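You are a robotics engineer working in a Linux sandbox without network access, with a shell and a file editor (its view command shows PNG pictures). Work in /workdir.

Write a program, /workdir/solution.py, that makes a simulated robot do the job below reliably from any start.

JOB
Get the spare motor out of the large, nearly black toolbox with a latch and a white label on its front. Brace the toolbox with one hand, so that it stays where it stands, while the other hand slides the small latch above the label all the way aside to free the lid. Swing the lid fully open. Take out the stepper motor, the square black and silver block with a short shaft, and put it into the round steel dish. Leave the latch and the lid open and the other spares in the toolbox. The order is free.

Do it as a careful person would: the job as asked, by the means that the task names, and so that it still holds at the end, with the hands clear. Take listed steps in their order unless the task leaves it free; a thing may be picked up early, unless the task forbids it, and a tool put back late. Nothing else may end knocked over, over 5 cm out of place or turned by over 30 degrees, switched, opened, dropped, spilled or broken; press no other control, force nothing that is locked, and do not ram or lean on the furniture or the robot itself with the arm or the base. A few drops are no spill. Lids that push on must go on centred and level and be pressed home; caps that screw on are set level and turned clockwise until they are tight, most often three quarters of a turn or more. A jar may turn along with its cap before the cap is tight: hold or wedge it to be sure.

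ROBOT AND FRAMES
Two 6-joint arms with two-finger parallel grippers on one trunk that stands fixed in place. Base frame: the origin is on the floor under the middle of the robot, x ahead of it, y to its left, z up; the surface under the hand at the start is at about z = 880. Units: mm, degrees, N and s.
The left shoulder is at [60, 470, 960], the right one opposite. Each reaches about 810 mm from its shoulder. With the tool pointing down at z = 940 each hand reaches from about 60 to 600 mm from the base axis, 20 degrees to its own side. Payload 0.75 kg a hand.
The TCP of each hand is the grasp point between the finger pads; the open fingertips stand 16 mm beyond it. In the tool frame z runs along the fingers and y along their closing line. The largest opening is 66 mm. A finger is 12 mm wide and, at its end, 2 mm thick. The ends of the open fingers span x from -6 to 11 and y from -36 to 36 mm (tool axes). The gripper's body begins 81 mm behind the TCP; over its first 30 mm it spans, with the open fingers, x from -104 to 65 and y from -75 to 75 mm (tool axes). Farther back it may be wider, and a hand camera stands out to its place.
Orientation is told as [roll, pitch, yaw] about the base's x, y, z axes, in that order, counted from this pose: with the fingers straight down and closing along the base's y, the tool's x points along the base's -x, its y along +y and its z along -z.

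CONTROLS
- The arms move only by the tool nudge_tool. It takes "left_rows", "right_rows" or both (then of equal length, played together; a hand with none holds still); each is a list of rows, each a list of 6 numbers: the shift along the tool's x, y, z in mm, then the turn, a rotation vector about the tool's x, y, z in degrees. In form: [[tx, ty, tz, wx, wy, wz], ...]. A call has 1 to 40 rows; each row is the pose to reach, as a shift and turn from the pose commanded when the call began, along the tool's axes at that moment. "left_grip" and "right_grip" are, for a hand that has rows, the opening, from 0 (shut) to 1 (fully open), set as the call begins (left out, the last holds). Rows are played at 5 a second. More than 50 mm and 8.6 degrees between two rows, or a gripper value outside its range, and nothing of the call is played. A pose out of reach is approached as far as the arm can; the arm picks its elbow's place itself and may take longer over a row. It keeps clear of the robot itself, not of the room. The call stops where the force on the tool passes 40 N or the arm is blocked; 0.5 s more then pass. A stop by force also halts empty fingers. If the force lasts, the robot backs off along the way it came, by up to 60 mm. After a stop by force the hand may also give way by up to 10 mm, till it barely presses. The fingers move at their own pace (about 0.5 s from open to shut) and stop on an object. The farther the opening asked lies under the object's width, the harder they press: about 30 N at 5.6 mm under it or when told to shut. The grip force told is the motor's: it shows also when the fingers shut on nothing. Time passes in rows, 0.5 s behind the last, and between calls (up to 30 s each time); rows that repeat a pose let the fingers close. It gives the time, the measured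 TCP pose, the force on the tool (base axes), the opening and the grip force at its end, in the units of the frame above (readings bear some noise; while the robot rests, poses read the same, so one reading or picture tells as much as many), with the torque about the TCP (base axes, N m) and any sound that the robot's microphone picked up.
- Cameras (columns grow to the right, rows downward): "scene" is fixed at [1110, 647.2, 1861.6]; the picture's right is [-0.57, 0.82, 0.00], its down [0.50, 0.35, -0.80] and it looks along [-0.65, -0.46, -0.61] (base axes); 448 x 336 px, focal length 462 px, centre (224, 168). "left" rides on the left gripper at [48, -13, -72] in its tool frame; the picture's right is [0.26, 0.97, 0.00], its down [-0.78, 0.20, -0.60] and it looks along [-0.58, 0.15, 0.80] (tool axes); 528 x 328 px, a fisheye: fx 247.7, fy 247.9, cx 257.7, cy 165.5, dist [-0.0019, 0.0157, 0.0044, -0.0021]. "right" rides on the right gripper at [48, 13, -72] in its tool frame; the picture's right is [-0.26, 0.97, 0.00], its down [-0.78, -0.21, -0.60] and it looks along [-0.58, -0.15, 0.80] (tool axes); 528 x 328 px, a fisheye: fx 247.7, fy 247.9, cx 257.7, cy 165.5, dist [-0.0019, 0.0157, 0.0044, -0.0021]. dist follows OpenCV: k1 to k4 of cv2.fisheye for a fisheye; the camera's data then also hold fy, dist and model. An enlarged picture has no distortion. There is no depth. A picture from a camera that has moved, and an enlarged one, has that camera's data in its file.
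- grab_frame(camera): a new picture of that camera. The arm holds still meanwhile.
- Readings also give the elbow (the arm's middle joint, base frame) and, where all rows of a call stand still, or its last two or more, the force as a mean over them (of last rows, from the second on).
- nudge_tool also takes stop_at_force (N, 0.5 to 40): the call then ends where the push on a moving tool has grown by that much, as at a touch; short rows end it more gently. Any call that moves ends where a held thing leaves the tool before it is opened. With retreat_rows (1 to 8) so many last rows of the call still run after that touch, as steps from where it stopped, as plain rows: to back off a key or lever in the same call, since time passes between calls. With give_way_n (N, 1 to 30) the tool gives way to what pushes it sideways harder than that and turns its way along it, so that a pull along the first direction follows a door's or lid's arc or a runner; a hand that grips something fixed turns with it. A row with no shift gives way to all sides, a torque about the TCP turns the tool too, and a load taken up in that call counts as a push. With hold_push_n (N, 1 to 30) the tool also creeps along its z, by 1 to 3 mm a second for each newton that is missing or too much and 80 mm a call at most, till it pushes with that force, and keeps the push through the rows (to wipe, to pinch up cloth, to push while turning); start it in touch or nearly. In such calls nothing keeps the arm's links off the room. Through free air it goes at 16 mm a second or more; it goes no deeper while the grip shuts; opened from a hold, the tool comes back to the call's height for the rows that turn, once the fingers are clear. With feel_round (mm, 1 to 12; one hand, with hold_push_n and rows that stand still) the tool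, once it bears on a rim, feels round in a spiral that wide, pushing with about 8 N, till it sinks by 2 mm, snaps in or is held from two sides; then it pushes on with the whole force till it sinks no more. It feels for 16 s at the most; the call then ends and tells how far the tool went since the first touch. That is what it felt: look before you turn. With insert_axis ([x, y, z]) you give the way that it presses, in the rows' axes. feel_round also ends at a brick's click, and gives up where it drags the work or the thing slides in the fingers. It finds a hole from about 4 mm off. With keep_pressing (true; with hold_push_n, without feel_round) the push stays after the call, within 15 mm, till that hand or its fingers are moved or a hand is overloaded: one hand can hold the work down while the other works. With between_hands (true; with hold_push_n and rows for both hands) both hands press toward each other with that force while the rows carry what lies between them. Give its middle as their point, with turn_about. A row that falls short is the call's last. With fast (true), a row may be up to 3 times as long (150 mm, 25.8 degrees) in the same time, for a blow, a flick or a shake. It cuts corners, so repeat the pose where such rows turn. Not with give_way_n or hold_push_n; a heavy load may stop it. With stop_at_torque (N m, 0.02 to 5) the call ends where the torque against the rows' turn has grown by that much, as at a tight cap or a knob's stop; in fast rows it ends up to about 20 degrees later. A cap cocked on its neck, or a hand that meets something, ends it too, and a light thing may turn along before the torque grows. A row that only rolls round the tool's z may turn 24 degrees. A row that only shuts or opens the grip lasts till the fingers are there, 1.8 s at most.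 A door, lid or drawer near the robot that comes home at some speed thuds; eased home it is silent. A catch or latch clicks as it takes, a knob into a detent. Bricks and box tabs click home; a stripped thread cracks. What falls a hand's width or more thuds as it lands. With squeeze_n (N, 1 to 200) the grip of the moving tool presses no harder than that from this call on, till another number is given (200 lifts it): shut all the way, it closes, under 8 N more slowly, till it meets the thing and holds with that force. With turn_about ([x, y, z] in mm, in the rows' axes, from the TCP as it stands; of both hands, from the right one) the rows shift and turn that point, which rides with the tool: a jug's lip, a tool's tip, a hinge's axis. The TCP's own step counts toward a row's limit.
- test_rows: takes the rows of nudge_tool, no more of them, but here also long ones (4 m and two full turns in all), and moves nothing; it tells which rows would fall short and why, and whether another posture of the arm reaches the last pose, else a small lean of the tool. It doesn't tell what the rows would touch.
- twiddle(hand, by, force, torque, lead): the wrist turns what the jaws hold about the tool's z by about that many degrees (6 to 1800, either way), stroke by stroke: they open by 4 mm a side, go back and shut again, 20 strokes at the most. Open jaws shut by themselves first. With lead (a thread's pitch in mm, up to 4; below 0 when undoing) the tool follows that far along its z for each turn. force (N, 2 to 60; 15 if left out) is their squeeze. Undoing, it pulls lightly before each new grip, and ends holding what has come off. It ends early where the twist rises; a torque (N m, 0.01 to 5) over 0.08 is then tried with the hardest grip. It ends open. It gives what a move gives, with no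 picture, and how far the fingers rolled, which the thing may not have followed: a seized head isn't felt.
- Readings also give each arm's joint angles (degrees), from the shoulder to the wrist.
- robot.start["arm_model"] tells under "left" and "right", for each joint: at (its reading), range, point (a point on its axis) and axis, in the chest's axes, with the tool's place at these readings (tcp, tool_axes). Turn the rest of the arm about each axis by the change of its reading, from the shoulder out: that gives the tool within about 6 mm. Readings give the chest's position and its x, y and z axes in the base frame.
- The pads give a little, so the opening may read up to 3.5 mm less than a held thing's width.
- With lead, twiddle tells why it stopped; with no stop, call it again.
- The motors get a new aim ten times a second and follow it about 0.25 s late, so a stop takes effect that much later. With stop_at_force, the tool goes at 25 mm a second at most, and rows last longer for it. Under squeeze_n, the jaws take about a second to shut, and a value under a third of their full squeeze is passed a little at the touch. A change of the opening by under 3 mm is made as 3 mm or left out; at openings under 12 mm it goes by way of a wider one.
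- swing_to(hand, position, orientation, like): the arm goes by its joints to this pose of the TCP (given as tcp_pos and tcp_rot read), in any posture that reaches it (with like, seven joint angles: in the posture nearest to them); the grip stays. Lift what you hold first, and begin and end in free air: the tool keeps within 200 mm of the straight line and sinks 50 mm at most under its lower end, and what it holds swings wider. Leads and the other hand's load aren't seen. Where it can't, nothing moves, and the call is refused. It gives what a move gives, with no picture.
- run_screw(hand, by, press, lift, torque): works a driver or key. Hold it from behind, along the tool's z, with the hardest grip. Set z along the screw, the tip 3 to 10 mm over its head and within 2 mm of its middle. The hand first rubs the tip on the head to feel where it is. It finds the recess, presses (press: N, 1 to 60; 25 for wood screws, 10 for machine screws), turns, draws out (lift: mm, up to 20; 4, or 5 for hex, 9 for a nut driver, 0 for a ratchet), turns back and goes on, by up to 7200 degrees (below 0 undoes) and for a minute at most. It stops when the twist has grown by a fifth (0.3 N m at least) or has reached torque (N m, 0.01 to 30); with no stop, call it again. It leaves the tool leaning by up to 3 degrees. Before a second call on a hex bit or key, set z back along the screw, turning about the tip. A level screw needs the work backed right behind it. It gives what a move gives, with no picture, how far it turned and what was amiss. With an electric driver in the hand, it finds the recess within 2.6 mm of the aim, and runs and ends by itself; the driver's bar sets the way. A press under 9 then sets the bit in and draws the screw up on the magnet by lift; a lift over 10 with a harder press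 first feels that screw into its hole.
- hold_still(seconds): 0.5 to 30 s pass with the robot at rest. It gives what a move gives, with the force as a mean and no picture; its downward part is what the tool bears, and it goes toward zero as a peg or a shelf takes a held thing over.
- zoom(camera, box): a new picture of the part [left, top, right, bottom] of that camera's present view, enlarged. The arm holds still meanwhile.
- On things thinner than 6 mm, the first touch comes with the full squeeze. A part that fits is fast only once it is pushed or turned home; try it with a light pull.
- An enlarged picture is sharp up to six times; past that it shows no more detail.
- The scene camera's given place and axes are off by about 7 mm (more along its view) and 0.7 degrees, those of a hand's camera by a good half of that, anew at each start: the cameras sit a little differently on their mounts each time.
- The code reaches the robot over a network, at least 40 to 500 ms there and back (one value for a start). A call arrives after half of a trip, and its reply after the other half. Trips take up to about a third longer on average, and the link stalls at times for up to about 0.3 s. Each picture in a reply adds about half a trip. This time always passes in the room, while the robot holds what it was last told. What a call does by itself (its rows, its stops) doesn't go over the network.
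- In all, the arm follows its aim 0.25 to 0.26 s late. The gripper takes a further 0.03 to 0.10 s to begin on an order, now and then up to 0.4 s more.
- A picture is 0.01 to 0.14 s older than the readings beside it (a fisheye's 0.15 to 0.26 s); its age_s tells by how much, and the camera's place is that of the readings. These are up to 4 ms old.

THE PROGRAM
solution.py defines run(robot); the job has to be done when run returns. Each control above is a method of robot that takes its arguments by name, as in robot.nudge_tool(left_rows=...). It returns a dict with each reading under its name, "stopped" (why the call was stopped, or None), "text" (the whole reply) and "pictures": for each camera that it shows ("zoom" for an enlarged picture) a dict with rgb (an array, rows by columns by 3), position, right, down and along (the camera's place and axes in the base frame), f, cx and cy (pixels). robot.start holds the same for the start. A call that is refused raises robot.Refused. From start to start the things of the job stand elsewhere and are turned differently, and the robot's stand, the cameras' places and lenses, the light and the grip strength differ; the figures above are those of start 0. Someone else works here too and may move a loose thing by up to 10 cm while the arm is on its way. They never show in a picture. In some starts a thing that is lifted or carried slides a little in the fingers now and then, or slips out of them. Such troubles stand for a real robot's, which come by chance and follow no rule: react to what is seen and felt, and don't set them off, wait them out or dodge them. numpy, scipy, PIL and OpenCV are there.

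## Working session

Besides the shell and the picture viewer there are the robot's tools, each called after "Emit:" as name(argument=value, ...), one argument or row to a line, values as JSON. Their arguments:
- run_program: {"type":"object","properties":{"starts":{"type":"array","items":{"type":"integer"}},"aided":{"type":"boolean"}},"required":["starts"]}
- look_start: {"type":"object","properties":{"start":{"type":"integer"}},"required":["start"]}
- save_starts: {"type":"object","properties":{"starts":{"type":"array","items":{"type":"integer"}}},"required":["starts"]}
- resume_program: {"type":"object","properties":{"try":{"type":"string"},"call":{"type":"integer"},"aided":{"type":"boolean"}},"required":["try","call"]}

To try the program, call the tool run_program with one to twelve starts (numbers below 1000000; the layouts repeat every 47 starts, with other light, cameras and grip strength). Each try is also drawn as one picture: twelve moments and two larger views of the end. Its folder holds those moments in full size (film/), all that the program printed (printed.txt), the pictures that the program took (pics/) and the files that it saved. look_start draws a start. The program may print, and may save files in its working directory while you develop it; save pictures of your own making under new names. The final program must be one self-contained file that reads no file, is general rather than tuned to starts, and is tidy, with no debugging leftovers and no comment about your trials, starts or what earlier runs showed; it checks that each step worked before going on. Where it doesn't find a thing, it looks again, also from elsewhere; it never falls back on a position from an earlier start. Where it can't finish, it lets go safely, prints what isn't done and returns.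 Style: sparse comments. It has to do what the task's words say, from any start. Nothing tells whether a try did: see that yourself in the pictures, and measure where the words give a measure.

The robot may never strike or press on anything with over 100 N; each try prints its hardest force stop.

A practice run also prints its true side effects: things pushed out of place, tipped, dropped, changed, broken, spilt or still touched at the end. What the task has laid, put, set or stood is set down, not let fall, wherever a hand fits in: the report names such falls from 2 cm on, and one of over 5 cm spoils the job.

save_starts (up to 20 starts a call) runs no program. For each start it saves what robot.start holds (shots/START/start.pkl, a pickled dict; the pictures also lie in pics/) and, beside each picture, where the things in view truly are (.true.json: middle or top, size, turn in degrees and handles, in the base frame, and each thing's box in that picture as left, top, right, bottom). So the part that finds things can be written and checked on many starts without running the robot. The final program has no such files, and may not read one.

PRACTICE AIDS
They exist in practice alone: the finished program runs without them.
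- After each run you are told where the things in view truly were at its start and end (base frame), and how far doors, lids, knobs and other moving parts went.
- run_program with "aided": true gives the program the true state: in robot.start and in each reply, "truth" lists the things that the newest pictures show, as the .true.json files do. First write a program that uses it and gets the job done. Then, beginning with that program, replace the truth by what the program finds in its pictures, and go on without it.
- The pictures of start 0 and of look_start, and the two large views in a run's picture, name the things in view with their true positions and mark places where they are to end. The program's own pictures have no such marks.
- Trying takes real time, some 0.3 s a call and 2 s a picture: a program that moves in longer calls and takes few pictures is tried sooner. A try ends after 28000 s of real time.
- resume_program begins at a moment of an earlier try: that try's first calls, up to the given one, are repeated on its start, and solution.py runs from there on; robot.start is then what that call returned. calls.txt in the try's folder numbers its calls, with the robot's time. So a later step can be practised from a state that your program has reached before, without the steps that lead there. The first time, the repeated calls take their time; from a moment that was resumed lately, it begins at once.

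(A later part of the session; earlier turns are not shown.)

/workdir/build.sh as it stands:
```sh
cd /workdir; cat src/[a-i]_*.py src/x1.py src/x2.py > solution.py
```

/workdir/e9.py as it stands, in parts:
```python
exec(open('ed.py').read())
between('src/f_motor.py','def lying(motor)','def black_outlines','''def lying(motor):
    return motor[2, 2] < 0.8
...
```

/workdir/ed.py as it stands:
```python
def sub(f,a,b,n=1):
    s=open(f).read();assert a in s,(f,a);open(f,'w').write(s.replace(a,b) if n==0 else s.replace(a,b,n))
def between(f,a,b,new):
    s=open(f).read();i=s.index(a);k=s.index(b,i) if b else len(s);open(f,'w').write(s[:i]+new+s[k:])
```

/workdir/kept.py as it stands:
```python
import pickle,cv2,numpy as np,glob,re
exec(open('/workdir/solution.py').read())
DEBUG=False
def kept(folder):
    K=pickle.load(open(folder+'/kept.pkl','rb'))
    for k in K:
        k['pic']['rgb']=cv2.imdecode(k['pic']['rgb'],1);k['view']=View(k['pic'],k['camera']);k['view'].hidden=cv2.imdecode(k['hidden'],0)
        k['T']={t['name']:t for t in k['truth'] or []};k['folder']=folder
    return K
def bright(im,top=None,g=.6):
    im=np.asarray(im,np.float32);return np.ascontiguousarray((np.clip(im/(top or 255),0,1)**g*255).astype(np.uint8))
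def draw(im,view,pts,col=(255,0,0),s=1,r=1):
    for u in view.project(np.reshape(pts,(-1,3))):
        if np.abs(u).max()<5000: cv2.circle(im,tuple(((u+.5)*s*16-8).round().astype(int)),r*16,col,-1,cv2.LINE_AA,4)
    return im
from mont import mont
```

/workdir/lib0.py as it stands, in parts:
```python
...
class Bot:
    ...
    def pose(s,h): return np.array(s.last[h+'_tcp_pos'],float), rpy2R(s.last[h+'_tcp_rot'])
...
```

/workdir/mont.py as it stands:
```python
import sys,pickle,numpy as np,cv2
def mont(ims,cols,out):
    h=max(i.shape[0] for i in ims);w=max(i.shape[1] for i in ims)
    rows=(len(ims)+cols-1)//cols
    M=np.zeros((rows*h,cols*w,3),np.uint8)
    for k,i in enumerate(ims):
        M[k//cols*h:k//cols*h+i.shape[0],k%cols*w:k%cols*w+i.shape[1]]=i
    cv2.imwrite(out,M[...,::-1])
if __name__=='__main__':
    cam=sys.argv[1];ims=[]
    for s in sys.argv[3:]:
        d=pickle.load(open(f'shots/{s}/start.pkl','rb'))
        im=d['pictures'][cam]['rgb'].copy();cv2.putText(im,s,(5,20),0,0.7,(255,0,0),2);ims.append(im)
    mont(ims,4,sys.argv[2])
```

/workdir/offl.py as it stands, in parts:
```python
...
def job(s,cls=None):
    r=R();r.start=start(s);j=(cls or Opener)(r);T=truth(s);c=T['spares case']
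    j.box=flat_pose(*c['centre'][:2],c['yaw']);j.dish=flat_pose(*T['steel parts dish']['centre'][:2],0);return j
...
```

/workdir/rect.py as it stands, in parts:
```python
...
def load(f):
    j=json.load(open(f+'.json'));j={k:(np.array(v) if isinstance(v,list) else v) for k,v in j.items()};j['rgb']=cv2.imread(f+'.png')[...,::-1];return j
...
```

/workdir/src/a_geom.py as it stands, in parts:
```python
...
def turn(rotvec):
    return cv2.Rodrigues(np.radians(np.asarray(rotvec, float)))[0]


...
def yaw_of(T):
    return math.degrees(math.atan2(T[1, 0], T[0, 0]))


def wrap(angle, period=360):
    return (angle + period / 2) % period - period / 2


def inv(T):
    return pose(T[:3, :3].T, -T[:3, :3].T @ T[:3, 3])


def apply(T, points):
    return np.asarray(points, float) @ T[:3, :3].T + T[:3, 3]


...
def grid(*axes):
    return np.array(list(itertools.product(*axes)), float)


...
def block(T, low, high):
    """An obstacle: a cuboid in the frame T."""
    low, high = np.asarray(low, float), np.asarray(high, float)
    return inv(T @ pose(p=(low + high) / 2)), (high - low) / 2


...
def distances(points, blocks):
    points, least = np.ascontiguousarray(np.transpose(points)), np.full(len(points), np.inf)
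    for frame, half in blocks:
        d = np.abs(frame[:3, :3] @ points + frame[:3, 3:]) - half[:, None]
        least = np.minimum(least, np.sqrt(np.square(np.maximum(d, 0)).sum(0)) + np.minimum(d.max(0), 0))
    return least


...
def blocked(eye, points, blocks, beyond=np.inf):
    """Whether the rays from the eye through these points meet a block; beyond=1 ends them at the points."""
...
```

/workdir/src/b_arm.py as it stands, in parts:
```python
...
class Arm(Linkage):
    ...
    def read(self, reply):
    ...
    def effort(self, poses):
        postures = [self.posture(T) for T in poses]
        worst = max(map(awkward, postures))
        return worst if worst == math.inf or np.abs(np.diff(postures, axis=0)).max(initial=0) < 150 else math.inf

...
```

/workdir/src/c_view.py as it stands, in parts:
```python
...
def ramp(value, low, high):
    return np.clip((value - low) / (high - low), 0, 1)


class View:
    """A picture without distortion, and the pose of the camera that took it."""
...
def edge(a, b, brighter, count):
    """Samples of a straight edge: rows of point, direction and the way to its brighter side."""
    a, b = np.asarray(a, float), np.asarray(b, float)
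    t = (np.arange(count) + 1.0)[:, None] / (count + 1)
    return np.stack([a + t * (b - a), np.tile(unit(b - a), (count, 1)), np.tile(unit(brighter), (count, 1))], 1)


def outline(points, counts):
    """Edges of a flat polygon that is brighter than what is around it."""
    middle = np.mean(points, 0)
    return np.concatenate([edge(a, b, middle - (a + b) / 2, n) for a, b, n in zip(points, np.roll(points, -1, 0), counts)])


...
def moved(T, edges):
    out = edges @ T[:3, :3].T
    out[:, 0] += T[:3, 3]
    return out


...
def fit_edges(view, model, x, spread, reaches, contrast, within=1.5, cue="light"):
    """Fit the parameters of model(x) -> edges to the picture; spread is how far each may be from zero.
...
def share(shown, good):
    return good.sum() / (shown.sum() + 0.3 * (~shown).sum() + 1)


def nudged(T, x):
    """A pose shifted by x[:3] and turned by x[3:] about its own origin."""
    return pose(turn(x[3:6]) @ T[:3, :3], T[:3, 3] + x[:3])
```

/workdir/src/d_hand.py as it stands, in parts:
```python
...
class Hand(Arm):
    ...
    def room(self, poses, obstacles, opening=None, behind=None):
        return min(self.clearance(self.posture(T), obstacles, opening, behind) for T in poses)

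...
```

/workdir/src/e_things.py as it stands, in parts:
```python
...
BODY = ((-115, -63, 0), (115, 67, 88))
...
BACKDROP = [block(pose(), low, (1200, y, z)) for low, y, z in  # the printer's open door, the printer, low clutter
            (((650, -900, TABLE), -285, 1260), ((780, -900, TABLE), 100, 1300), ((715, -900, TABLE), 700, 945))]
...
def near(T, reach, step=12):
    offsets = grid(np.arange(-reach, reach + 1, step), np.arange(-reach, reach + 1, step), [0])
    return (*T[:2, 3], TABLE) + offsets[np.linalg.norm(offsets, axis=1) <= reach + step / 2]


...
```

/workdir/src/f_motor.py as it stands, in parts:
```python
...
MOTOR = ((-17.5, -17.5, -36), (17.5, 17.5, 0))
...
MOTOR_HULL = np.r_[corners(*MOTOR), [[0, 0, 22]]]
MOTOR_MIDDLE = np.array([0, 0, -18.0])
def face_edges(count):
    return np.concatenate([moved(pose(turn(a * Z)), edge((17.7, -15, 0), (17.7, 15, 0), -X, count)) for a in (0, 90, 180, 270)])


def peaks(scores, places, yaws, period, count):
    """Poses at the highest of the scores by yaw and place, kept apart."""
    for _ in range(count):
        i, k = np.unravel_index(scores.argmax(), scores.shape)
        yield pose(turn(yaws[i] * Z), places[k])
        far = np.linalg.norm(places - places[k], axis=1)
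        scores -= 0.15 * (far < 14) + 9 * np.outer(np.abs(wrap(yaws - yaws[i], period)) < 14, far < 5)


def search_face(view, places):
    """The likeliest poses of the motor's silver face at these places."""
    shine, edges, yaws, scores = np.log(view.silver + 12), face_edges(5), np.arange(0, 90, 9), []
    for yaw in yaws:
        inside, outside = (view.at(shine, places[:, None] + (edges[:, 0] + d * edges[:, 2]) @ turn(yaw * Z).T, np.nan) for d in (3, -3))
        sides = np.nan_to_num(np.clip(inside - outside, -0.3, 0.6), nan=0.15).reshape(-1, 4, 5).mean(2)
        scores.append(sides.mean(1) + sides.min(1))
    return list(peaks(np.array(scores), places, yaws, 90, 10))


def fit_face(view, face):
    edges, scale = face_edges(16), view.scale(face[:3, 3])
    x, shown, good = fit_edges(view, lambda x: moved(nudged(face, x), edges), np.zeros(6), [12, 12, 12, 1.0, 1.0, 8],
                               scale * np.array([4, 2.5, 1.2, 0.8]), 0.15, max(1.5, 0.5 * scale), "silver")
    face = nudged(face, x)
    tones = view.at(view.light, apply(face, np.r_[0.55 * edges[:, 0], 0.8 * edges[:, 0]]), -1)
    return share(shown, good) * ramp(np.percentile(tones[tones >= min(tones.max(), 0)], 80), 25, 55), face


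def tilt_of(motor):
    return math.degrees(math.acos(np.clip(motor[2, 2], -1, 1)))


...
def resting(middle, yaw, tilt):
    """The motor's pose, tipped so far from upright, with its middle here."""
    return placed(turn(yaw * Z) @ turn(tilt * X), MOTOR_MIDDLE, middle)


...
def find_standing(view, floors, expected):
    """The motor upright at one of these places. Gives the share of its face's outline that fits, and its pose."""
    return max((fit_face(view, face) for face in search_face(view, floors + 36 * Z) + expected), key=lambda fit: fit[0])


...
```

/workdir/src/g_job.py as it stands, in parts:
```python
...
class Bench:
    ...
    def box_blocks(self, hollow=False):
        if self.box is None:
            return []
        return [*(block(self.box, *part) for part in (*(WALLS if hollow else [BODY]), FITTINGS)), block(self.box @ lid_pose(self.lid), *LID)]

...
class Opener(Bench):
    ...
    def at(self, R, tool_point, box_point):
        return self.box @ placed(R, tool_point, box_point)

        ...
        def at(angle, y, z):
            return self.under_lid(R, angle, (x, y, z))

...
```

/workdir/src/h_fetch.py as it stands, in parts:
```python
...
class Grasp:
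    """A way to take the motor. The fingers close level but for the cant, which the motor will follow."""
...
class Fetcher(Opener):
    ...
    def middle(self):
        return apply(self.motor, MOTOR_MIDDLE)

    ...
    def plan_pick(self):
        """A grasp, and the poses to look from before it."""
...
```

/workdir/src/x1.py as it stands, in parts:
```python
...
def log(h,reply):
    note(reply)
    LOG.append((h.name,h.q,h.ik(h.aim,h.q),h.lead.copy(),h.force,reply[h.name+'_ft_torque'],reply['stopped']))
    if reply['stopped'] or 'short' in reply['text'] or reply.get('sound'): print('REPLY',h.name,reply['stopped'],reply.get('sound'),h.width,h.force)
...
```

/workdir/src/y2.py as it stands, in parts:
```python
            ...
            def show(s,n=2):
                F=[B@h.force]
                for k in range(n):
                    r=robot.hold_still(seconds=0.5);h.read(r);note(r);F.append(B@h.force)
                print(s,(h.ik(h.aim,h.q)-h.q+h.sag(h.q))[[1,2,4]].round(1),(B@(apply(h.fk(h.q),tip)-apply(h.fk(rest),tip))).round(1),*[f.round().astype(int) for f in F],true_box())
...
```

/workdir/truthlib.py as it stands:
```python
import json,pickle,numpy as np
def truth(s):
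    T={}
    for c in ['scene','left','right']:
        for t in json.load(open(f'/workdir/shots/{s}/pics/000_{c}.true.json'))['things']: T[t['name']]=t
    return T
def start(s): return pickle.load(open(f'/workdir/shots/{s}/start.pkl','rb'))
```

```bash
cd /workdir; cat src/b_arm.py; cat offc.py
```

```text
# ---------------------------------------------------------------- arms

UPPER_ARM, UPPER_BEND, FOREARM, HAND = math.hypot(60, 300), math.atan2(60, 300), 300.0, 200.0
JOINT_LOW = np.array([-175, -104, 2, -175, -105, -175.0])
JOINT_HIGH = np.array([175, 70, 178, 175, 126, 175.0])
FRICTION = np.array([0.16, 1.05, 0.46, 0.18, 0.27, 0.18])
STIFFNESS = np.array([2.8, 3.8, 6.5, 0.9, 1.8, 0.15])  # N m a degree
READ_FRICTION = np.array([0.55, 0.7, 3.8])  # N m
WOBBLE = np.array([0.15, 0.3, 0.2, 0.3, 0.3, 0.4])
TOOL_DOWN = np.diag([-1.0, 1.0, -1.0])
OPEN, STRETCHED = 66.0, 52.0


def rot_z(a):
    c, s = math.cos(a), math.sin(a)
    return np.array([[c, -s, 0], [s, c, 0], [0, 0, 1]])


def rot_y(a):
    c, s = math.cos(a), math.sin(a)
    return np.array([[c, 0, s], [0, 1, 0], [-s, 0, c]])


def awkward(q):
    """Cost of a posture: near a joint's limit, a stretched elbow or a straight wrist."""
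    if q is None:
        return math.inf
    room = np.minimum(q - JOINT_LOW, JOINT_HIGH - q).min()
    if room < 6 or q[2] < 26 or q[4] < 11:
        return math.inf
    overs = (20 - room) / 10, (58 - q[2]) / 14, (41 - q[2]) / 3.5, (35 - q[4]) / 12, (abs(q[3]) - 110) / 40
    return sum(max(0.0, over) ** 2 for over in overs)


class Linkage:
    """Kinematics of one arm; side is 1 for the right arm and -1 for its mirror image."""

    def __init__(self, side):
        self.side = side
        self.shoulder = np.array([60.0, -470.0 * side, 960.0])

    def links(self, q):
        q = np.radians(q)
        waist = rot_z(self.side * q[0])
        elbow = self.shoulder + UPPER_ARM * (waist @ rot_y(q[1] + UPPER_BEND))[:, 2]
        fore = waist @ rot_y(q[1] + q[2])
        wrist = elbow + FOREARM * fore[:, 2]
        R = fore @ rot_z(self.side * q[3]) @ rot_y(q[4]) @ rot_z(self.side * q[5])
        return elbow, wrist, pose(R, wrist + HAND * R[:, 2])

    def fk(self, q):
        return self.links(q)[2]

    def ik(self, T, near=None):
        """Joint angles for a tool pose, elbow up, or None where it is too far."""
        w = T[:3, 3] - HAND * T[:3, 2] - self.shoulder
        c = (w @ w - UPPER_ARM ** 2 - FOREARM ** 2) / (2 * UPPER_ARM * FOREARM)
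        if abs(c) > 1:
            return None
        waist, bend = math.atan2(w[1], w[0]), math.acos(c)
        lean = math.atan2(math.hypot(w[0], w[1]), w[2]) - math.atan2(FOREARM * math.sin(bend), UPPER_ARM + FOREARM * c)
        M = (rot_z(waist) @ rot_y(lean + bend)).T @ T[:3, :3]
        pitch = math.acos(max(-1, min(1, M[2, 2])))
        both = [np.degrees([self.side * waist, lean - UPPER_BEND, bend + UPPER_BEND,
                            self.side * math.atan2(k * M[1, 2], k * M[0, 2]), k * pitch,
                            self.side * math.atan2(k * M[2, 1], -k * M[2, 0])]) for k in (1, -1)]
        return both[0] if near is None else min(both, key=lambda q: np.abs(wrap(q - near)[3:5]).sum())

    def bearing(self, point):
        return math.degrees(math.atan2(point[1] - self.shoulder[1], point[0] - self.shoulder[0]))

    def sag(self, q):
        """How far each joint hangs from its command, friction aside."""
        elbow, wrist, T = self.links(q)
        out = heading(self.side * q[0])
        e, w, t = (out @ (p - self.shoulder) / 1000 for p in (elbow, wrist, T[:3, 3]))
        return np.array([0, 3.6 * e + 1.2 * (t - w) + 0.82, 0.3, 0, 0.7 * (t - w), 0])

    def levers(self, q, point):
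        """Metres that this point of the tool moves for a radian of each joint."""
        at = apply(self.fk(q), point)
        return np.array([apply(self.fk(q + d), point) - at for d in 0.01 * np.eye(6)]) / math.radians(0.01) / 1000

    def give(self, q, point):
        """Degrees that each joint gives way for a newton at this point of the tool."""
        return self.levers(q, point) / STIFFNESS[:, None]

    def drag(self, q, direction):
        """The push that friction adds to the force reading while the tool moves this way."""
        levers = self.levers(q, np.zeros(3))[:3]
        return np.linalg.solve(levers, READ_FRICTION * np.sign(np.linalg.solve(levers.T, direction)))


class Arm(Linkage):
    """One arm, steered in true coordinates, with its sag and joint friction allowed for."""

    def __init__(self, robot, name):
        super().__init__(1 if name == "right" else -1)
        self.robot, self.name, self.partner = robot, name, None
        self.bias, self.friction, self.lead = np.zeros(6), FRICTION.copy(), np.zeros(6)
        self.error_place, self.error_turn = np.eye(4), np.eye(3)
        self.read(robot.start)
        self.aim = self.reading
        self.opening, self.pressing = OPEN, False

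    def read(self, reply):
        R = Rotation.from_euler("xyz", reply[self.name + "_tcp_rot"], degrees=True).as_matrix() @ TOOL_DOWN
        self.reading = pose(R, reply[self.name + "_tcp_pos"])
        joints = np.delete(np.array(reply[self.name + "_joint angles"], float), 2)
        q = self.ik(self.reading, joints)
        self.q = joints if q is None or np.abs(q - joints).max() > 3 else q
        self.width = reply[self.name + "_width"]
        self.force = np.array(reply[self.name + "_ft_force"], float)

    @property
    def tool(self):
        return self.as_true(self.reading)

    def locate(self, tool):
        """Take the tool's true pose from a picture. A part of its error in heading is the whole arm's, and turns its moves."""
        self.error_turn = tool[:3, :3] @ self.reading[:3, :3].T
        self.error_place = placed(turn(rotvec(self.error_turn) * (0.25, 0.25, 0.6)), self.reading[:3, 3], tool[:3, 3])

    def as_true(self, T):
        return pose(self.error_turn @ T[:3, :3], apply(self.error_place, T[:3, 3]))

    def as_read(self, T):
        return pose(self.error_turn.T @ T[:3, :3], (T[:3, 3] - self.error_place[:3, 3]) @ self.error_place[:3, :3])

    def posture(self, T):
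        return self.ik(self.as_read(T))

    def effort(self, poses):
        postures = [self.posture(T) for T in poses]
        worst = max(map(awkward, postures))
        return worst if worst == math.inf or np.abs(np.diff(postures, axis=0)).max(initial=0) < 150 else math.inf

    def eased(self, T, pivot):
        """The pose, leant back toward the shoulder about a point as far as the arm needs."""
        axis = np.cross(heading(self.bearing(pivot)), Z)
        leant = {angle: placed(turn(angle * axis), pivot, pivot) @ T for angle in range(0, 41, 4)}
        return leant[min(leant, key=lambda angle: self.effort([leant[angle]]) + (angle / 9) ** 2)]

    def felt(self, point, direction):
        """How hard this point of the tool pushes along a direction, from how far the joints are held back."""
        held = wrap(self.ik(self.aim, self.q) - self.q) + self.sag(self.q) - self.bias - self.lead * self.friction
        give = self.give(self.q, point) @ direction / WOBBLE
        return give @ (held / WOBBLE) / (give @ give)

    def play(self, aims, **options):
        """Send commanded poses as rows."""
        for first in range(0, len(aims), 40):
            part = aims[first:first + 40]
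            steps = [inv(self.aim) @ T for T in part]
            rows = [[float(v) for v in (*S[:3, 3], *rotvec(S[:3, :3]))] for S in steps]
            reply = self.robot.nudge_tool(**{self.name + "_rows": rows, self.name + "_grip": self.opening / OPEN}, **options)
            self.read(reply)
            self.partner.read(reply)
            self.aim = part[-1]
            if DEBUG: log(self, reply)
            if reply["stopped"]:
                self.aim, self.partner.aim = self.reading, self.partner.reading
                raise Stopped(reply["stopped"])

    def send(self, path):
        """Command these joint positions, one a row where a row can take it."""
        aims, last = [], self.aim
        for q in path:
            T = self.fk(np.clip(q, np.maximum(JOINT_LOW, [-180, -180, 17, -180, -180, -180]) + 1, JOINT_HIGH - 1))
            far, angle = gap(last, T)
            n = int(max(far / 48, angle / 8.2)) + 1
            aims += [blend(last, T, (k + 1) / n) for k in range(n)]
            last = T
        self.play(aims)

    def hold(self, q, load=0):
        self.lead = np.zeros(6)
        self.send([q - self.sag(q) + self.bias + load] * 2)

    def drive(self, path, load=None, resumes=2):
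        """Follow joint positions, leading each joint by its friction.
        In touch with something, a load is given; in free air, the miss at the end corrects the model.
        A stretched arm reads its own friction as a large force, so it goes on after such a stop."""
        led, first = [], self.q
        for before, q in zip([first, *path], path):
            self.lead = np.clip(self.lead + (q - before) / 0.06, -1, 1)
            led.append(q - self.sag(q) + self.lead * self.friction + self.bias + (0 if load is None else load))
        try:
            self.send(led)
        except Stopped as stop:
            if not resumes or self.q[2] > STRETCHED or self.partner.pressing or "force" not in str(stop):
                raise
            return self.drive(path[np.abs(path - self.q).max(1).argmin():], load, resumes - 1)
        if load is None:
            miss = np.clip(path[-1] - self.q, -1, 1)
            telling = (np.abs(self.lead) == 1) & ((miss * self.lead > 0) | ((self.q - first) * self.lead > 0.1))
            self.bias = np.clip(self.bias + 0.5 * miss * telling, -2, 2)
            self.friction = np.clip(self.friction + 0.2 * miss * telling * self.lead, 0.5 * FRICTION, 1.5 * FRICTION)

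    def line(self, targets, pace):
        """Joint positions along straight lines through true poses; pace is mm a row."""
        path, last, q = [], self.reading, self.q
        for target in targets:
            target = self.as_read(target)
            far, angle = gap(last, target)
            n = int(max(far / pace, angle / min(6.0, pace / 2))) + 1
            for k in range(n):
                q = self.ik(blend(last, target, (k + 1) / n), q)
                if q is None or (q < JOINT_LOW).any() or (q > JOINT_HIGH).any():
                    raise NoWay(f"the {self.name} hand cannot reach")
                path.append(q)
            last = target
        return path

    def move(self, *targets, pace=15.0, load=None):
        self.drive(self.line(targets, pace), load)

    def settle(self, target, within=1.5, pace=15.0):
        """Move through free air, and correct until the reading is on the target."""
        for _ in range(4):
            self.move(target, pace=pace)
            if DEBUG>1: print('   settle', (self.tool - target)[:3, 3].round(1))
            if gap(self.tool, target)[0] < within:
                break

    def touch_down(self, target, spare):
        """Sink in short steps, from above the target to at most so far below it, until something bears the tool."""
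        self.move(shifted(target, 24 * Z))
        self.move(shifted(target, 12 * Z), pace=6)
        heights = [self.tool[2, 3]]
        for rise in np.arange(8, -spare - 8, -4):
            self.move(shifted(target, rise * Z), pace=5, load=0)
            heights.append(self.tool[2, 3])
            if DEBUG>1: print('   touch', rise, (self.tool - target)[:3, 3].round(1))
            if len(heights) > 2 and heights[-3] - heights[-1] < 3 and heights[-1] - target[2, 3] - rise > 5:
                return True
        return False

    def grip(self, opening, rows=3, **options):
        self.opening = opening
        self.play([self.aim] * rows, **options)
exec(open('offl.py').read().split("if __name__")[0])
class V:
    woody=None
    def at(s,w,p,u): return np.ones(p.shape[:-1])
for s in map(int,sys.argv[1:]) if sys.argv[1:] else ORDER:
    j=job(s,Fetcher);j.lid=96;j.motor=j.box@flat_pose(-84,-21,6,39);j.views=[V()]
    jar=truth(s).get('glass wash jar');j.table_edge=jar['centre'][0]-330 if jar else 210
    print(s,end=' ')
    try:
      for leg in range(2):
        t0=time.time();g,L=j.plan_pick();t0=time.time()-t0;h=g.hand;print("[%.0fs roll %d]"%(t0,gap(L[1],j.pick_poses(g)[0])[1]),end="");P=j.pick_poses(g)
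        for k in j.hands: k.q=PARKED.copy();k.reading=k.fk(k.q);k.opening=OPEN;k.cargo=k.cargo[:0]
        h.q=h.posture(P[-1]);h.reading=h.fk(h.q);h.opening=0.;h.cargo=apply(g.held,MOTOR_HULL);j.grasp=g
        try: T=j.plan_put(g,j.dish_spots());o='D';goal=g.raised(T,85*Z)
        except Failed: T=j.plan_put(g,j.bare_spots(g)[:120]);o='T%d,%d'%tuple(T[:2,3]);goal=g.raised(T,75*Z)
        out=[];h.drive=lambda path,load=None:out.extend(path);go=j.go;fb=[]
        j.go=lambda *a,**k:(fb.append(1),go(*a,**k))
        t=time.time();j.carry(goal);t=time.time()-t;j.go=go
        M=np.array([apply(h.fk(q)@g.held,MOTOR_MIDDLE) for q in out]);r=[h.clearance(q,j.obstacles(h)) for q in out]
        print(h.name[0],int(g.opening),g.dip,o,'GO' if fb else '','n%d z%d e%d r%d %.0fs'%(len(out),M[:,2].max()-898,M[:,0].min()-j.table_edge,min(r[3:]),t),end='; ',flush=True)
        if o=='D': break
        m=T@g.held;j.motor=flat_pose(*m[:2,3],yaw_of(m),916);j.grasp=None;j.relays+=1;h.cargo=h.cargo[:0]
    except Failed as e: print(e,end='')
    print()
```

```bash
cd /workdir; cat > e12.py <<'E'
exec(open('ed.py').read())
f='src/f_motor.py'
sub(f,'''def peaks(''','''def side_edges(long, short):
    """What shines on a lying motor: the upper side of its cap, and its shaft."""
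    cap = outline(np.array([[-16.5, 17.5, 0], [16.5, 17.5, 0], [16.5, 17.5, -7], [-16.5, 17.5, -7]]), (long, short) * 2)
    return np.concatenate([cap, *(edge((2.5 * k, 0, 6), (2.5 * k, 0, 22), -k * X, long) for k in (-1, 1))])


def peaks(''')
between(f,'def search_face','def fit_face','''def search_silver(view, places, edges, period):
    """The likeliest poses at these places of a silver shape, given by five edge samples for each of its sides."""
    shine, yaws, scores = np.log(view.silver + 12), np.arange(0, period, 9), []
    for yaw in yaws:
        inside, outside = (view.at(shine, places[:, None] + (edges[:, 0] + d * edges[:, 2]) @ turn(yaw * Z).T, np.nan) for d in (3, -3))
        sides = np.nan_to_num(np.clip(inside - outside, -0.3, 0.6), nan=0.15).reshape(len(places), -1, 5).mean(2)
        scores.append(sides.mean(1) + sides.min(1))
    return list(peaks(np.array(scores), places, yaws, period, 10))


''')
sub(f,'''    return max((fit_face(view, face) for face in search_face(view, floors + 36 * Z) + expected), key=lambda fit: fit[0])
''','''    return max((fit_face(view, face) for face in search_silver(view, floors + 36 * Z, face_edges(5), 90) + expected), key=lambda fit: fit[0])


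def fit_cap(view, motor):
    """Fit the cap and the shaft of a lying motor."""
    edges, scale = side_edges(12, 3), view.scale(motor[:3, 3])
    edges = edges[~blocked(apply(inv(motor), view.camera[:3, 3]), edges[:, 0] + Y, [block(np.eye(4), *MOTOR)], 1)]
    x, shown, good = fit_edges(view, lambda x: moved(nudged(motor, x), edges), np.zeros(6), [12, 12, 4, 2, 2, 8],
                               scale * np.array([3, 2, 1.2, 0.8]), 0.15, max(1.5, 0.8 * scale), "silver")
    motor = nudged(motor, x)
    cap, black = (np.log(np.median(view.at(view.silver, apply(motor, grid(range(-12, 13, 3), [17], [z])), 0)) + 12) for z in (-3.5, -20))
    return share(shown, good) * ramp(cap - black, 0.1, 0.4), motor


def find_lying_in_box(view, floors, expected):
    """On the toolbox's dark floor, only the silver parts of a lying motor show."""
    lain = resting(np.zeros(3), 0, 90)
    motors = [middle @ lain for middle in search_silver(view, floors + 18 * Z, moved(lain, side_edges(5, 5)), 360)]
    return max((fit_cap(view, motor) for motor in motors + expected), key=lambda fit: fit[0])
''')
E
python3 e12.py; sh build.sh; cat > t66.py <<'E'
from kept import *
import time,sys
K=kept(sys.argv[1] if sys.argv[1:] else 'runs/sub495');ims=[]
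for k in K:
    v=k['view'];box=k['box']
    places=near(pose(p=apply(box,(-58,0,0))),85,3);places=places[distances(places+44*Z,[block(box,*BODY)])<-13]+3*Z
    t=time.time();q,m=find_lying_in_box(v,places,[]);t=time.time()-t
    q2,m2=find_standing(v,places,[])
    print('%.2f'%q,apply(inv(box),apply(m,MOTOR_MIDDLE)).round(1),round(tilt_of(m)),round(wrap(yaw_of(m)-yaw_of(box))),'standing %.2f'%q2,'%.1fs'%t)
    im=bright(v.rgb,g=.6);draw(im,v,apply(m,side_edges(12,3)[:,0]));s=min(320/im.shape[1],320/im.shape[0]);ims.append(cv2.resize(im,None,fx=s,fy=s,interpolation=cv2.INTER_AREA))
mont(ims,5,'v/a.png')
E
python3 t66.py
```

```text
0.42 [-83.4   8.2  20.6] 90 6 standing 0.98 0.3s
0.98 [-55.2  25.6  21.7] 90 158 standing 0.98 0.3s
0.76 [-66.6  22.3  22.4] 90 158 standing 0.35 0.3s
0.72 [-64.8  19.6  20.4] 90 157 standing 0.62 0.3s
0.89 [-63.4  17.6  21.8] 90 157 standing 0.55 0.3s
0.75 [-65.3  21.9  20.6] 90 158 standing 0.58 0.3s
0.76 [-65.7  21.   21.1] 90 157 standing 0.74 0.3s
0.83 [-63.   18.4  21.1] 90 157 standing 0.58 0.3s
0.91 [-65.7  21.5  18.6] 90 157 standing 0.48 0.3s
0.80 [-64.   19.8  18. ] 91 156 standing 0.71 0.3s
0.79 [-64.3  19.3  19.3] 91 157 standing 0.71 0.3s
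0.69 [-65.5  21.8  19.5] 90 158 standing 0.32 0.3s
0.92 [-66.1  18.5  21.6] 89 158 standing 0.34 0.3s
```

View /workdir/v/a.png

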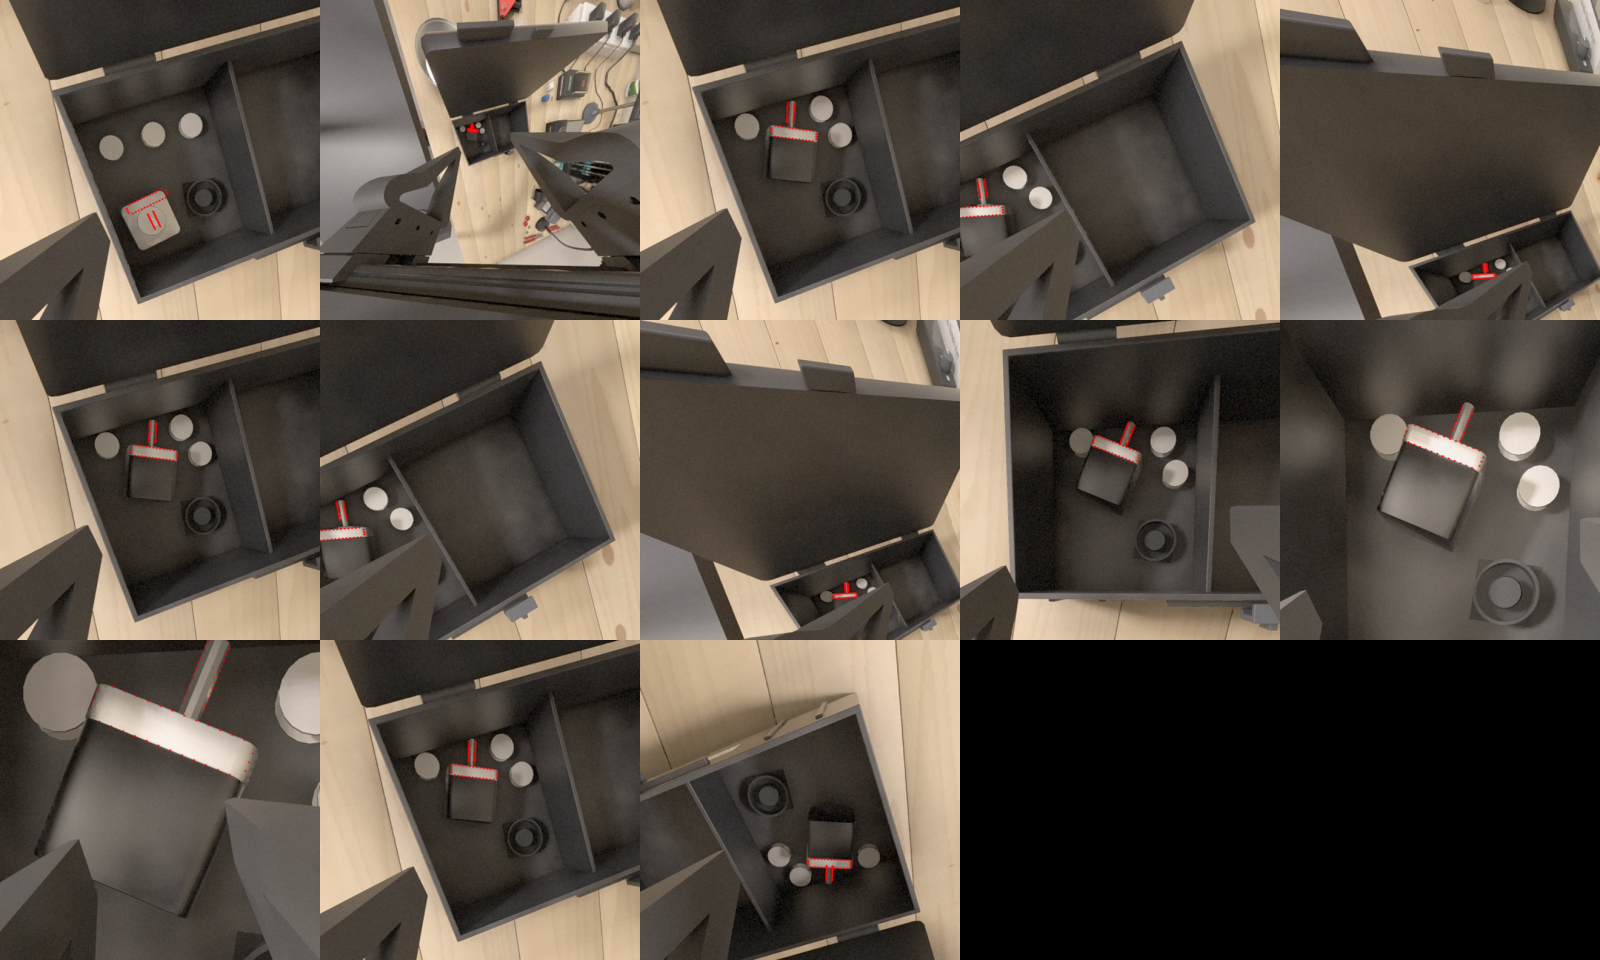

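```bash
cd /workdir; cat > t67.py <<'E'
from kept import *
import sys,os
out=[]
for f in sorted(glob.glob('runs/04[4-7]_start*')):
    if not os.path.exists(f+'/kept.pkl') or f.endswith('495'): continue
    K=pickle.load(open(f+'/kept.pkl','rb'))
    I=[i for i,k in enumerate(K) if k['stage']=='seek']
    if len(I)<2: continue
    k=K[I[1]];k['pic']['rgb']=cv2.imdecode(k['pic']['rgb'],1);v=View(k['pic'],k['camera']);v.hidden=cv2.imdecode(k['hidden'],0);box=k['box']
    places=near(pose(p=apply(box,(-58,0,0))),85,3);places=places[distances(places+44*Z,[block(box,*BODY)])<-13]+3*Z
    q,m=find_lying_in_box(v,places,[]);q2,m2=find_standing(v,places,[])
    out.append('%s %.2f/%.2f'%(f[-3:],q,q2))
print('  '.join(out))
E
python3 t67.py; cat offl.py | head -40
```

```text
377 0.44/0.98  378 0.49/0.57  400 0.20/0.98  401 0.40/0.98  405 0.36/0.98  406 0.40/0.98  413 0.31/0.98  414 0.40/0.98  421 0.36/0.98  470 0.36/0.98  472 0.38/0.98  473 0.24/0.98  474 0.36/0.98  475 0.35/0.98  476 0.33/0.98  477 0.40/0.98  478 0.55/0.98  479 0.33/0.98  480 0.44/0.98  481 0.36/0.98  515 0.31/0.98  482 0.40/0.98  483 0.31/0.98  485 0.38/0.98  486 0.24/0.98  487 0.35/0.98  488 0.42/0.98  489 0.31/0.98  490 0.40/0.98  491 0.27/0.98  492 0.42/0.98  493 0.33/0.98  494 0.35/0.98  496 0.25/0.98  497 0.36/0.98  498 0.36/0.98  499 0.25/0.98  500 0.31/0.98  501 0.36/0.98  502 0.41/0.98  503 0.34/0.98  504 0.44/0.98  505 0.22/0.98
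import sys,time
exec(open('/workdir/solution.py').read())
from truthlib import *
class R: pass
DEBUG=False
def job(s,cls=None):
    r=R();r.start=start(s);j=(cls or Opener)(r);T=truth(s);c=T['spares case']
    j.box=flat_pose(*c['centre'][:2],c['yaw']);j.dish=flat_pose(*T['steel parts dish']['centre'][:2],0);return j
ORDER=sorted(range(47),key=lambda s:wrap(truth(s)['spares case']['yaw']+90))
if __name__=='__main__':
  for s in map(int,sys.argv[1:]) if sys.argv[1:] else ORDER:
    j=job(s);t=time.time();o='%2d '%s
    try:
        h,Rl,Rb,sp=j.plan_latch();b=h.partner;o+='%s%s e%.0f|%s%s e%.0f %.0fs'%(h.name[0],describe(Rl)[:2],h.effort(j.latch_poses(Rl)),tuple(int(round(v)) for v in Rb),sp[:2].astype(int),b.effort(j.brace_poses(Rb,sp)),time.time()-t)
    except Failed as e: o+=str(e)
    print(o.replace(', ',' '),end=' ;; ',flush=True)
```

```bash
cd /workdir; cat > offe.py <<'E'
exec(open('offl.py').read().split("if __name__")[0])
class V:
    woody=None
    def at(s,w,p,u): return np.ones(p.shape[:-1])
rng=np.random.default_rng(int(sys.argv[1]));n=int(sys.argv[2]);ok=0
for it in range(n):
    s=int(rng.integers(47))
    j=job(s,Fetcher);j.lid=96;j.views=[V()]
    jar=truth(s).get('glass wash jar');j.table_edge=jar['centre'][0]-330 if jar else 210
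    while 1:
        mid=np.array([rng.uniform(-95,-25),rng.uniform(-42,45),21]);yaw=rng.uniform(0,360);m=resting(mid,yaw,90);P=apply(m,MOTOR_HULL)
        if P[:,0].min()>-112 and P[:,0].max()<-7 and P[:,1].min()>-60 and P[:,1].max()<64 and rng.random()<math.exp(-(math.dist(mid[:2],(-76,-15))/45)**2): break
    j.motor=j.box@m;t=time.time()
    try:
        g,L=j.plan_pick();ok+=1;o='%s op%d dip%d az%d room %.0f'%(g.hand.name[0],g.opening,g.dip,wrap(math.degrees(math.atan2(g.pose[1,1],g.pose[0,1]))-yaw_of(j.motor),180),g.hand.room([g.pose],j.box_blocks(True),g.opening))
    except Failed as e: o='NO'
    print(s,mid[:2].round(),round(yaw),o,'%.0fs'%(time.time()-t),flush=True)
print(ok,n)
E
python3 offe.py 1 20 > o1.txt & python3 offe.py 2 20 > o2.txt; wait; cat o1.txt o2.txt
```

```text
22 [-73.  -5.] 298 NO 0s
24 [-57. -40.] 271 NO 1s
38 [-40. -16.] 163 NO 0s
15 [-67. -24.] 94 NO 0s
2 [-40. -25.] 289 NO 0s
13 [-50.  28.] 347 NO 0s
1 [-32.  -5.] 212 NO 0s
22 [-49. -21.] 277 NO 0s
40 [-69. -14.] 249 NO 0s
39 [-66. -33.] 228 NO 0s
1 [-49.  -4.] 312 NO 0s
34 [-38. -12.] 196 NO 0s
35 [-78. -20.] 26 NO 0s
46 [-66.  16.] 164 NO 0s
21 [-44. -10.] 161 NO 0s
39 [-87. -24.] 102 NO 0s
33 [-60. -35.] 176 NO 0s
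14 [-82.  -8.] 83 NO 0s
27 [-70.  14.] 137 l op58 dip75 az-90 room 1 0s
18 [-75.  23.] 159 NO 0s
1 20
39 [-76.  15.] 202 NO 0s
12 [-82. -12.] 184 NO 0s
41 [-47. -13.] 188 NO 0s
36 [-81. -27.] 65 NO 0s
7 [-63.   0.] 223 NO 0s
5 [-52.   2.] 347 NO 0s
5 [-69.   4.] 2 NO 0s
32 [-80.  -4.] 109 NO 0s
0 [-68.  -3.] 290 NO 0s
13 [-33.   7.] 257 NO 0s
22 [-51.  18.] 321 NO 0s
25 [-45.  22.] 350 NO 0s
9 [-70. -25.] 171 NO 0s
12 [-64. -22.] 24 NO 0s
15 [-51.   1.] 88 NO 0s
16 [-65.  15.] 336 NO 0s
37 [-84. -20.] 57 NO 0s
30 [-76.  -6.] 96 NO 0s
24 [-75. -14.] 65 NO 0s
2 [-82. -16.] 20 NO 0s
0 20
```

```bash
cd /workdir; cat > t68.py <<'E'
import glob,re
n=0
for f in sorted(glob.glob('runs/0[34]?_start*/out.txt')):
    L=open(f).read().splitlines();st='';picks=0;o=[];n+=any(l=='== pick' for l in L)
    for i,l in enumerate(L):
        if l.startswith('== '): st=l[3:];picks+=st=='pick'
        if l.startswith('Setback') and ('left the tool' in l or 'not in the fingers' in l):
            nxt=[x for x in L[i:] if x.startswith('  motor')][:1]
            o.append('%s%d %s %s'%(st,picks,re.findall(r'row \d+',l),nxt))
    if o: print(f[5:-8],o[:2])
print(n)
E
python3 t68.py
```

```text
037_start118 ["pick1 ['row 5'] ['  motor 0.98 False [-77.3  -6.   40.4] -5']"]
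037_start125 ["pick2 [] ['  motor 0.98 False [-175.5  -87.    33.8] -18']"]
037_start131 ["put1 [] ['  motor 0.53 False [-402.9  288.6   35.4] -43']"]
038_start131 ["pick1 ['row 10'] ['  motor 0.98 0 [-90.2  -4.4  37. ] -1']", "pick5 ['row 5'] ['  motor 0.97 1 [-266.2    5.5   30.1] 19']"]
040_start139 ["put4 ['row 16'] ['  motor 0.56 90 [-204.9   15.9   22. ] -9']"]
040_start142 ["pick1 ['row 5'] ['  motor 0.98 0 [-84.6 -37.5  38. ] -3']"]
040_start143 ["pick2 [] ['  motor 0.98 1 [-210.  -160.2   36.6] 17']"]
040_start144 ["pick2 ['row 6'] ['  motor 0.98 0 [-258.8  -76.9   41.3] 37']"]
040_start146 ["pick1 ['row 9'] ['  motor 0.98 0 [-78.9 -27.9  37.5] -4']"]
041_start189 ["put2 ['row 7'] ['  motor 0.98 1 [-177.1  241.    36.1] 9']"]
041_start190 ["pick1 ['row 5'] ['  motor 0.98 0 [-86.5 -14.9  38.1] -11']", "pick4 [] ['  motor 0.89 1 [-199.5 -103.1   44.8] -12']"]
041_start213 ["pick1 [] ['  motor 0.98 0 [-83.3 -20.9  39.2] 15']"]
042_start259 ["pick2 [] ['  motor 0.84 0 [-178.5 -216.7   43.3] -4']"]
043_start291 ["pick1 ['row 4'] ['  motor 0.98 1 [-76.4   0.9  35.6] -8']", "put3 ['row 9'] ['  motor 0.72 90 [-361.9 -159.5   21.1] 28']"]
043_start311 ["pick1 [] ['  motor 0.92 0 [-91.5 -23.3  39.9] -11']", "pick3 ['row 4'] ['  motor 0.98 0 [-194.   -31.2   31.4] 32']"]
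043_start312 ["pick1 [] ['  motor 0.74 0 [-93.3 -19.9  34.7] 3']"]
043_start316 ["pick1 ['row 6'] ['  motor 0.98 0 [-78.5 -29.8  41.6] -1']"]
044_start421 ["pick2 [] ['  motor 0.98 1 [-140.3 -190.8   30.4] -41']", "pick3 [] ['  motor 0.98 1 [-138.2 -198.    32.8] -43']"]
045_start479 ["pick2 [] ['  motor 0.98 1 [-168.3  -83.9   32.6] -41']"]
046_start483 ["pick1 ['row 5'] ['  motor 0.98 1 [-72.5 -39.5  46.4] -6']"]
046_start484 ["pick1 ['row 8'] ['  motor 0.98 0 [-78.7  -7.5  37.9] -2']", "pick2 ['row 6'] ['  motor 0.95 0 [-90.7  -2.   41.2] -16']"]
047_start495 ["pick1 ['row 6'] ['  motor 0.35 0 [-23.3  38.3  12.9] -27']", "pick3 [] ['  motor 0.32 0 [-23.6  38.   12.2] -28']"]
047_start499 ["pick2 [] ['  motor 0.98 0 [-262.6   16.3   34.3] -40']"]
047_start501 ["pick2 [] ['  motor 0.98 0 [-193.3   56.7   29.4] 20']"]
047_start505 ["pick1 ['row 9'] ['  motor 0.98 0 [-74.3 -22.1  39.1] -15']", "pick2 ['row 6'] ['  motor 0.98 0 [-70.4 -21.8  38.3] -10']"]
97
```

```bash
cd /workdir; cat > offf.py <<'E'
exec(open('offl.py').read().split("if __name__")[0])
rng=np.random.default_rng(int(sys.argv[1]));n=int(sys.argv[2]);R_=[]
for it in range(n):
    s=int(rng.integers(47))
    j=job(s,Fetcher);j.lid=96
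    while 1:
        mid=np.array([rng.uniform(-95,-25),rng.uniform(-42,45),21]);yaw=rng.uniform(0,360);m=resting(mid,yaw,90);P=apply(m,MOTOR_HULL)
        if P[:,0].min()>-112 and P[:,0].max()<-7 and P[:,1].min()>-60 and P[:,1].max()<64 and rng.random()<math.exp(-(math.dist(mid[:2],(-76,-15))/45)**2): break
    M=j.box@m;j.motor=M;things=j.box_blocks(True)+BACKDROP;y=yaw_of(M);c=j.middle()
    sets={'b46':[(46,c+h*Z,y+a,k) for h in(9,) for a in (90,270) for k in(0,-6,6,-12,12)],
      'b44c':[(44,c+h*Z,y+a,k) for h in(12,) for a in (90,270) for k in(0,-6,6,-12,12,18,-18)],
      'e46':[(46,c+12*Z,y+a,k) for a in (0,180) for k in(0,-6,6,-12,12)],
      'sh':[(16,apply(M,(0,0,h)),y+a+d,k) for h in(13,17) for d in (0,) for a in (90,270) for k in(0,-6,6,-12,12,18,-18)],
      'sh2':[(16,apply(M,(0,0,h)),y+a+d,k) for h in(13,17) for d in (-20,20) for a in (90,270) for k in(0,-6,6,-12,12,18,-18)]}
    res={}
    for nm,ways in sets.items():
        best=-9
        for hand in j.hands:
          for dip,roll,(op,p,az,k) in itertools.product(range(90,54,-5),(0,180),ways):
            g=Grasp(hand,M,op,p,az,dip,roll,k)
            if hand.effort([g.pose])==math.inf: continue
            r=hand.room([g.pose],things,op)
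            if op<30 and r>best: r=min(r,4+hand.room([g.pose],[block(M,*MOTOR)],4))if hand.room([g.pose],[block(M,*MOTOR)],4)>0 else -9
            best=max(best,r)
        res[nm]=best
    R_.append(list(res.values()));print(s,mid[:2].round(),round(yaw),' '.join('%s %.0f'%kv for kv in res.items()),flush=True)
R_=np.array(R_);print((R_>1).mean(0),(R_>1).any(1).mean())
E
python3 offf.py 1 16 > o1.txt & python3 offf.py 2 16 > o2.txt; wait; cat o1.txt o2.txt
```

```text
22 [-73.  -5.] 298 b46 -1 b44c -1 e46 1 sh -1 sh2 -0
24 [-57. -40.] 271 b46 -1 b44c -1 e46 5 sh 2 sh2 -1
38 [-40. -16.] 163 b46 -4 b44c -2 e46 -3 sh -8 sh2 -8
15 [-67. -24.] 94 b46 -1 b44c -1 e46 5 sh 6 sh2 -0
2 [-40. -25.] 289 b46 -1 b44c -1 e46 -1 sh -1 sh2 -0
13 [-50.  28.] 347 b46 2 b44c 3 e46 -6 sh 11 sh2 8
1 [-32.  -5.] 212 b46 -1 b44c -1 e46 -1 sh 1 sh2 -1
22 [-49. -21.] 277 b46 -1 b44c -0 e46 -1 sh -0 sh2 -1
40 [-69. -14.] 249 b46 -1 b44c -1 e46 1 sh -1 sh2 -1
39 [-66. -33.] 228 b46 -1 b44c -1 e46 -1 sh -2 sh2 -9
1 [-49.  -4.] 312 b46 -1 b44c 0 e46 1 sh -1 sh2 -0
34 [-38. -12.] 196 b46 -3 b44c -2 e46 -2 sh -8 sh2 -9
35 [-78. -20.] 26 b46 -1 b44c 1 e46 -1 sh -1 sh2 -0
46 [-66.  16.] 164 b46 -1 b44c -1 e46 -5 sh -9 sh2 -9
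21 [-44. -10.] 161 b46 -4 b44c -2 e46 -2 sh -1 sh2 -2
39 [-87. -24.] 102 b46 -1 b44c -1 e46 -1 sh 4 sh2 4
[0.06 0.12 0.25 0.31 0.12] 0.5
39 [-76.  15.] 202 b46 -0 b44c 1 e46 -3 sh -7 sh2 -7
12 [-82. -12.] 184 b46 -1 b44c 1 e46 0 sh -1 sh2 -4
41 [-47. -13.] 188 b46 2 b44c 4 e46 0 sh 2 sh2 -7
36 [-81. -27.] 65 b46 -1 b44c -1 e46 -1 sh -1 sh2 -0
7 [-63.   0.] 223 b46 1 b44c 3 e46 2 sh -1 sh2 -1
5 [-52.   2.] 347 b46 -4 b44c -2 e46 -1 sh -1 sh2 -1
5 [-69.   4.] 2 b46 -2 b44c 0 e46 -1 sh -1 sh2 -1
32 [-80.  -4.] 109 b46 -0 b44c -0 e46 -1 sh -2 sh2 -1
0 [-68.  -3.] 290 b46 -0 b44c 0 e46 2 sh -1 sh2 -0
13 [-33.   7.] 257 b46 -1 b44c 0 e46 -2 sh -1 sh2 -0
22 [-51.  18.] 321 b46 -1 b44c -1 e46 1 sh -1 sh2 -0
25 [-45.  22.] 350 b46 2 b44c 4 e46 -4 sh 9 sh2 8
9 [-70. -25.] 171 b46 -1 b44c -0 e46 -1 sh 4 sh2 -1
12 [-64. -22.] 24 b46 1 b44c 3 e46 -1 sh -1 sh2 -1
15 [-51.   1.] 88 b46 4 b44c 5 e46 3 sh -2 sh2 -2
16 [-65.  15.] 336 b46 1 b44c 2 e46 1 sh 2 sh2 4
[0.25 0.5  0.19 0.25 0.12] 0.625
```

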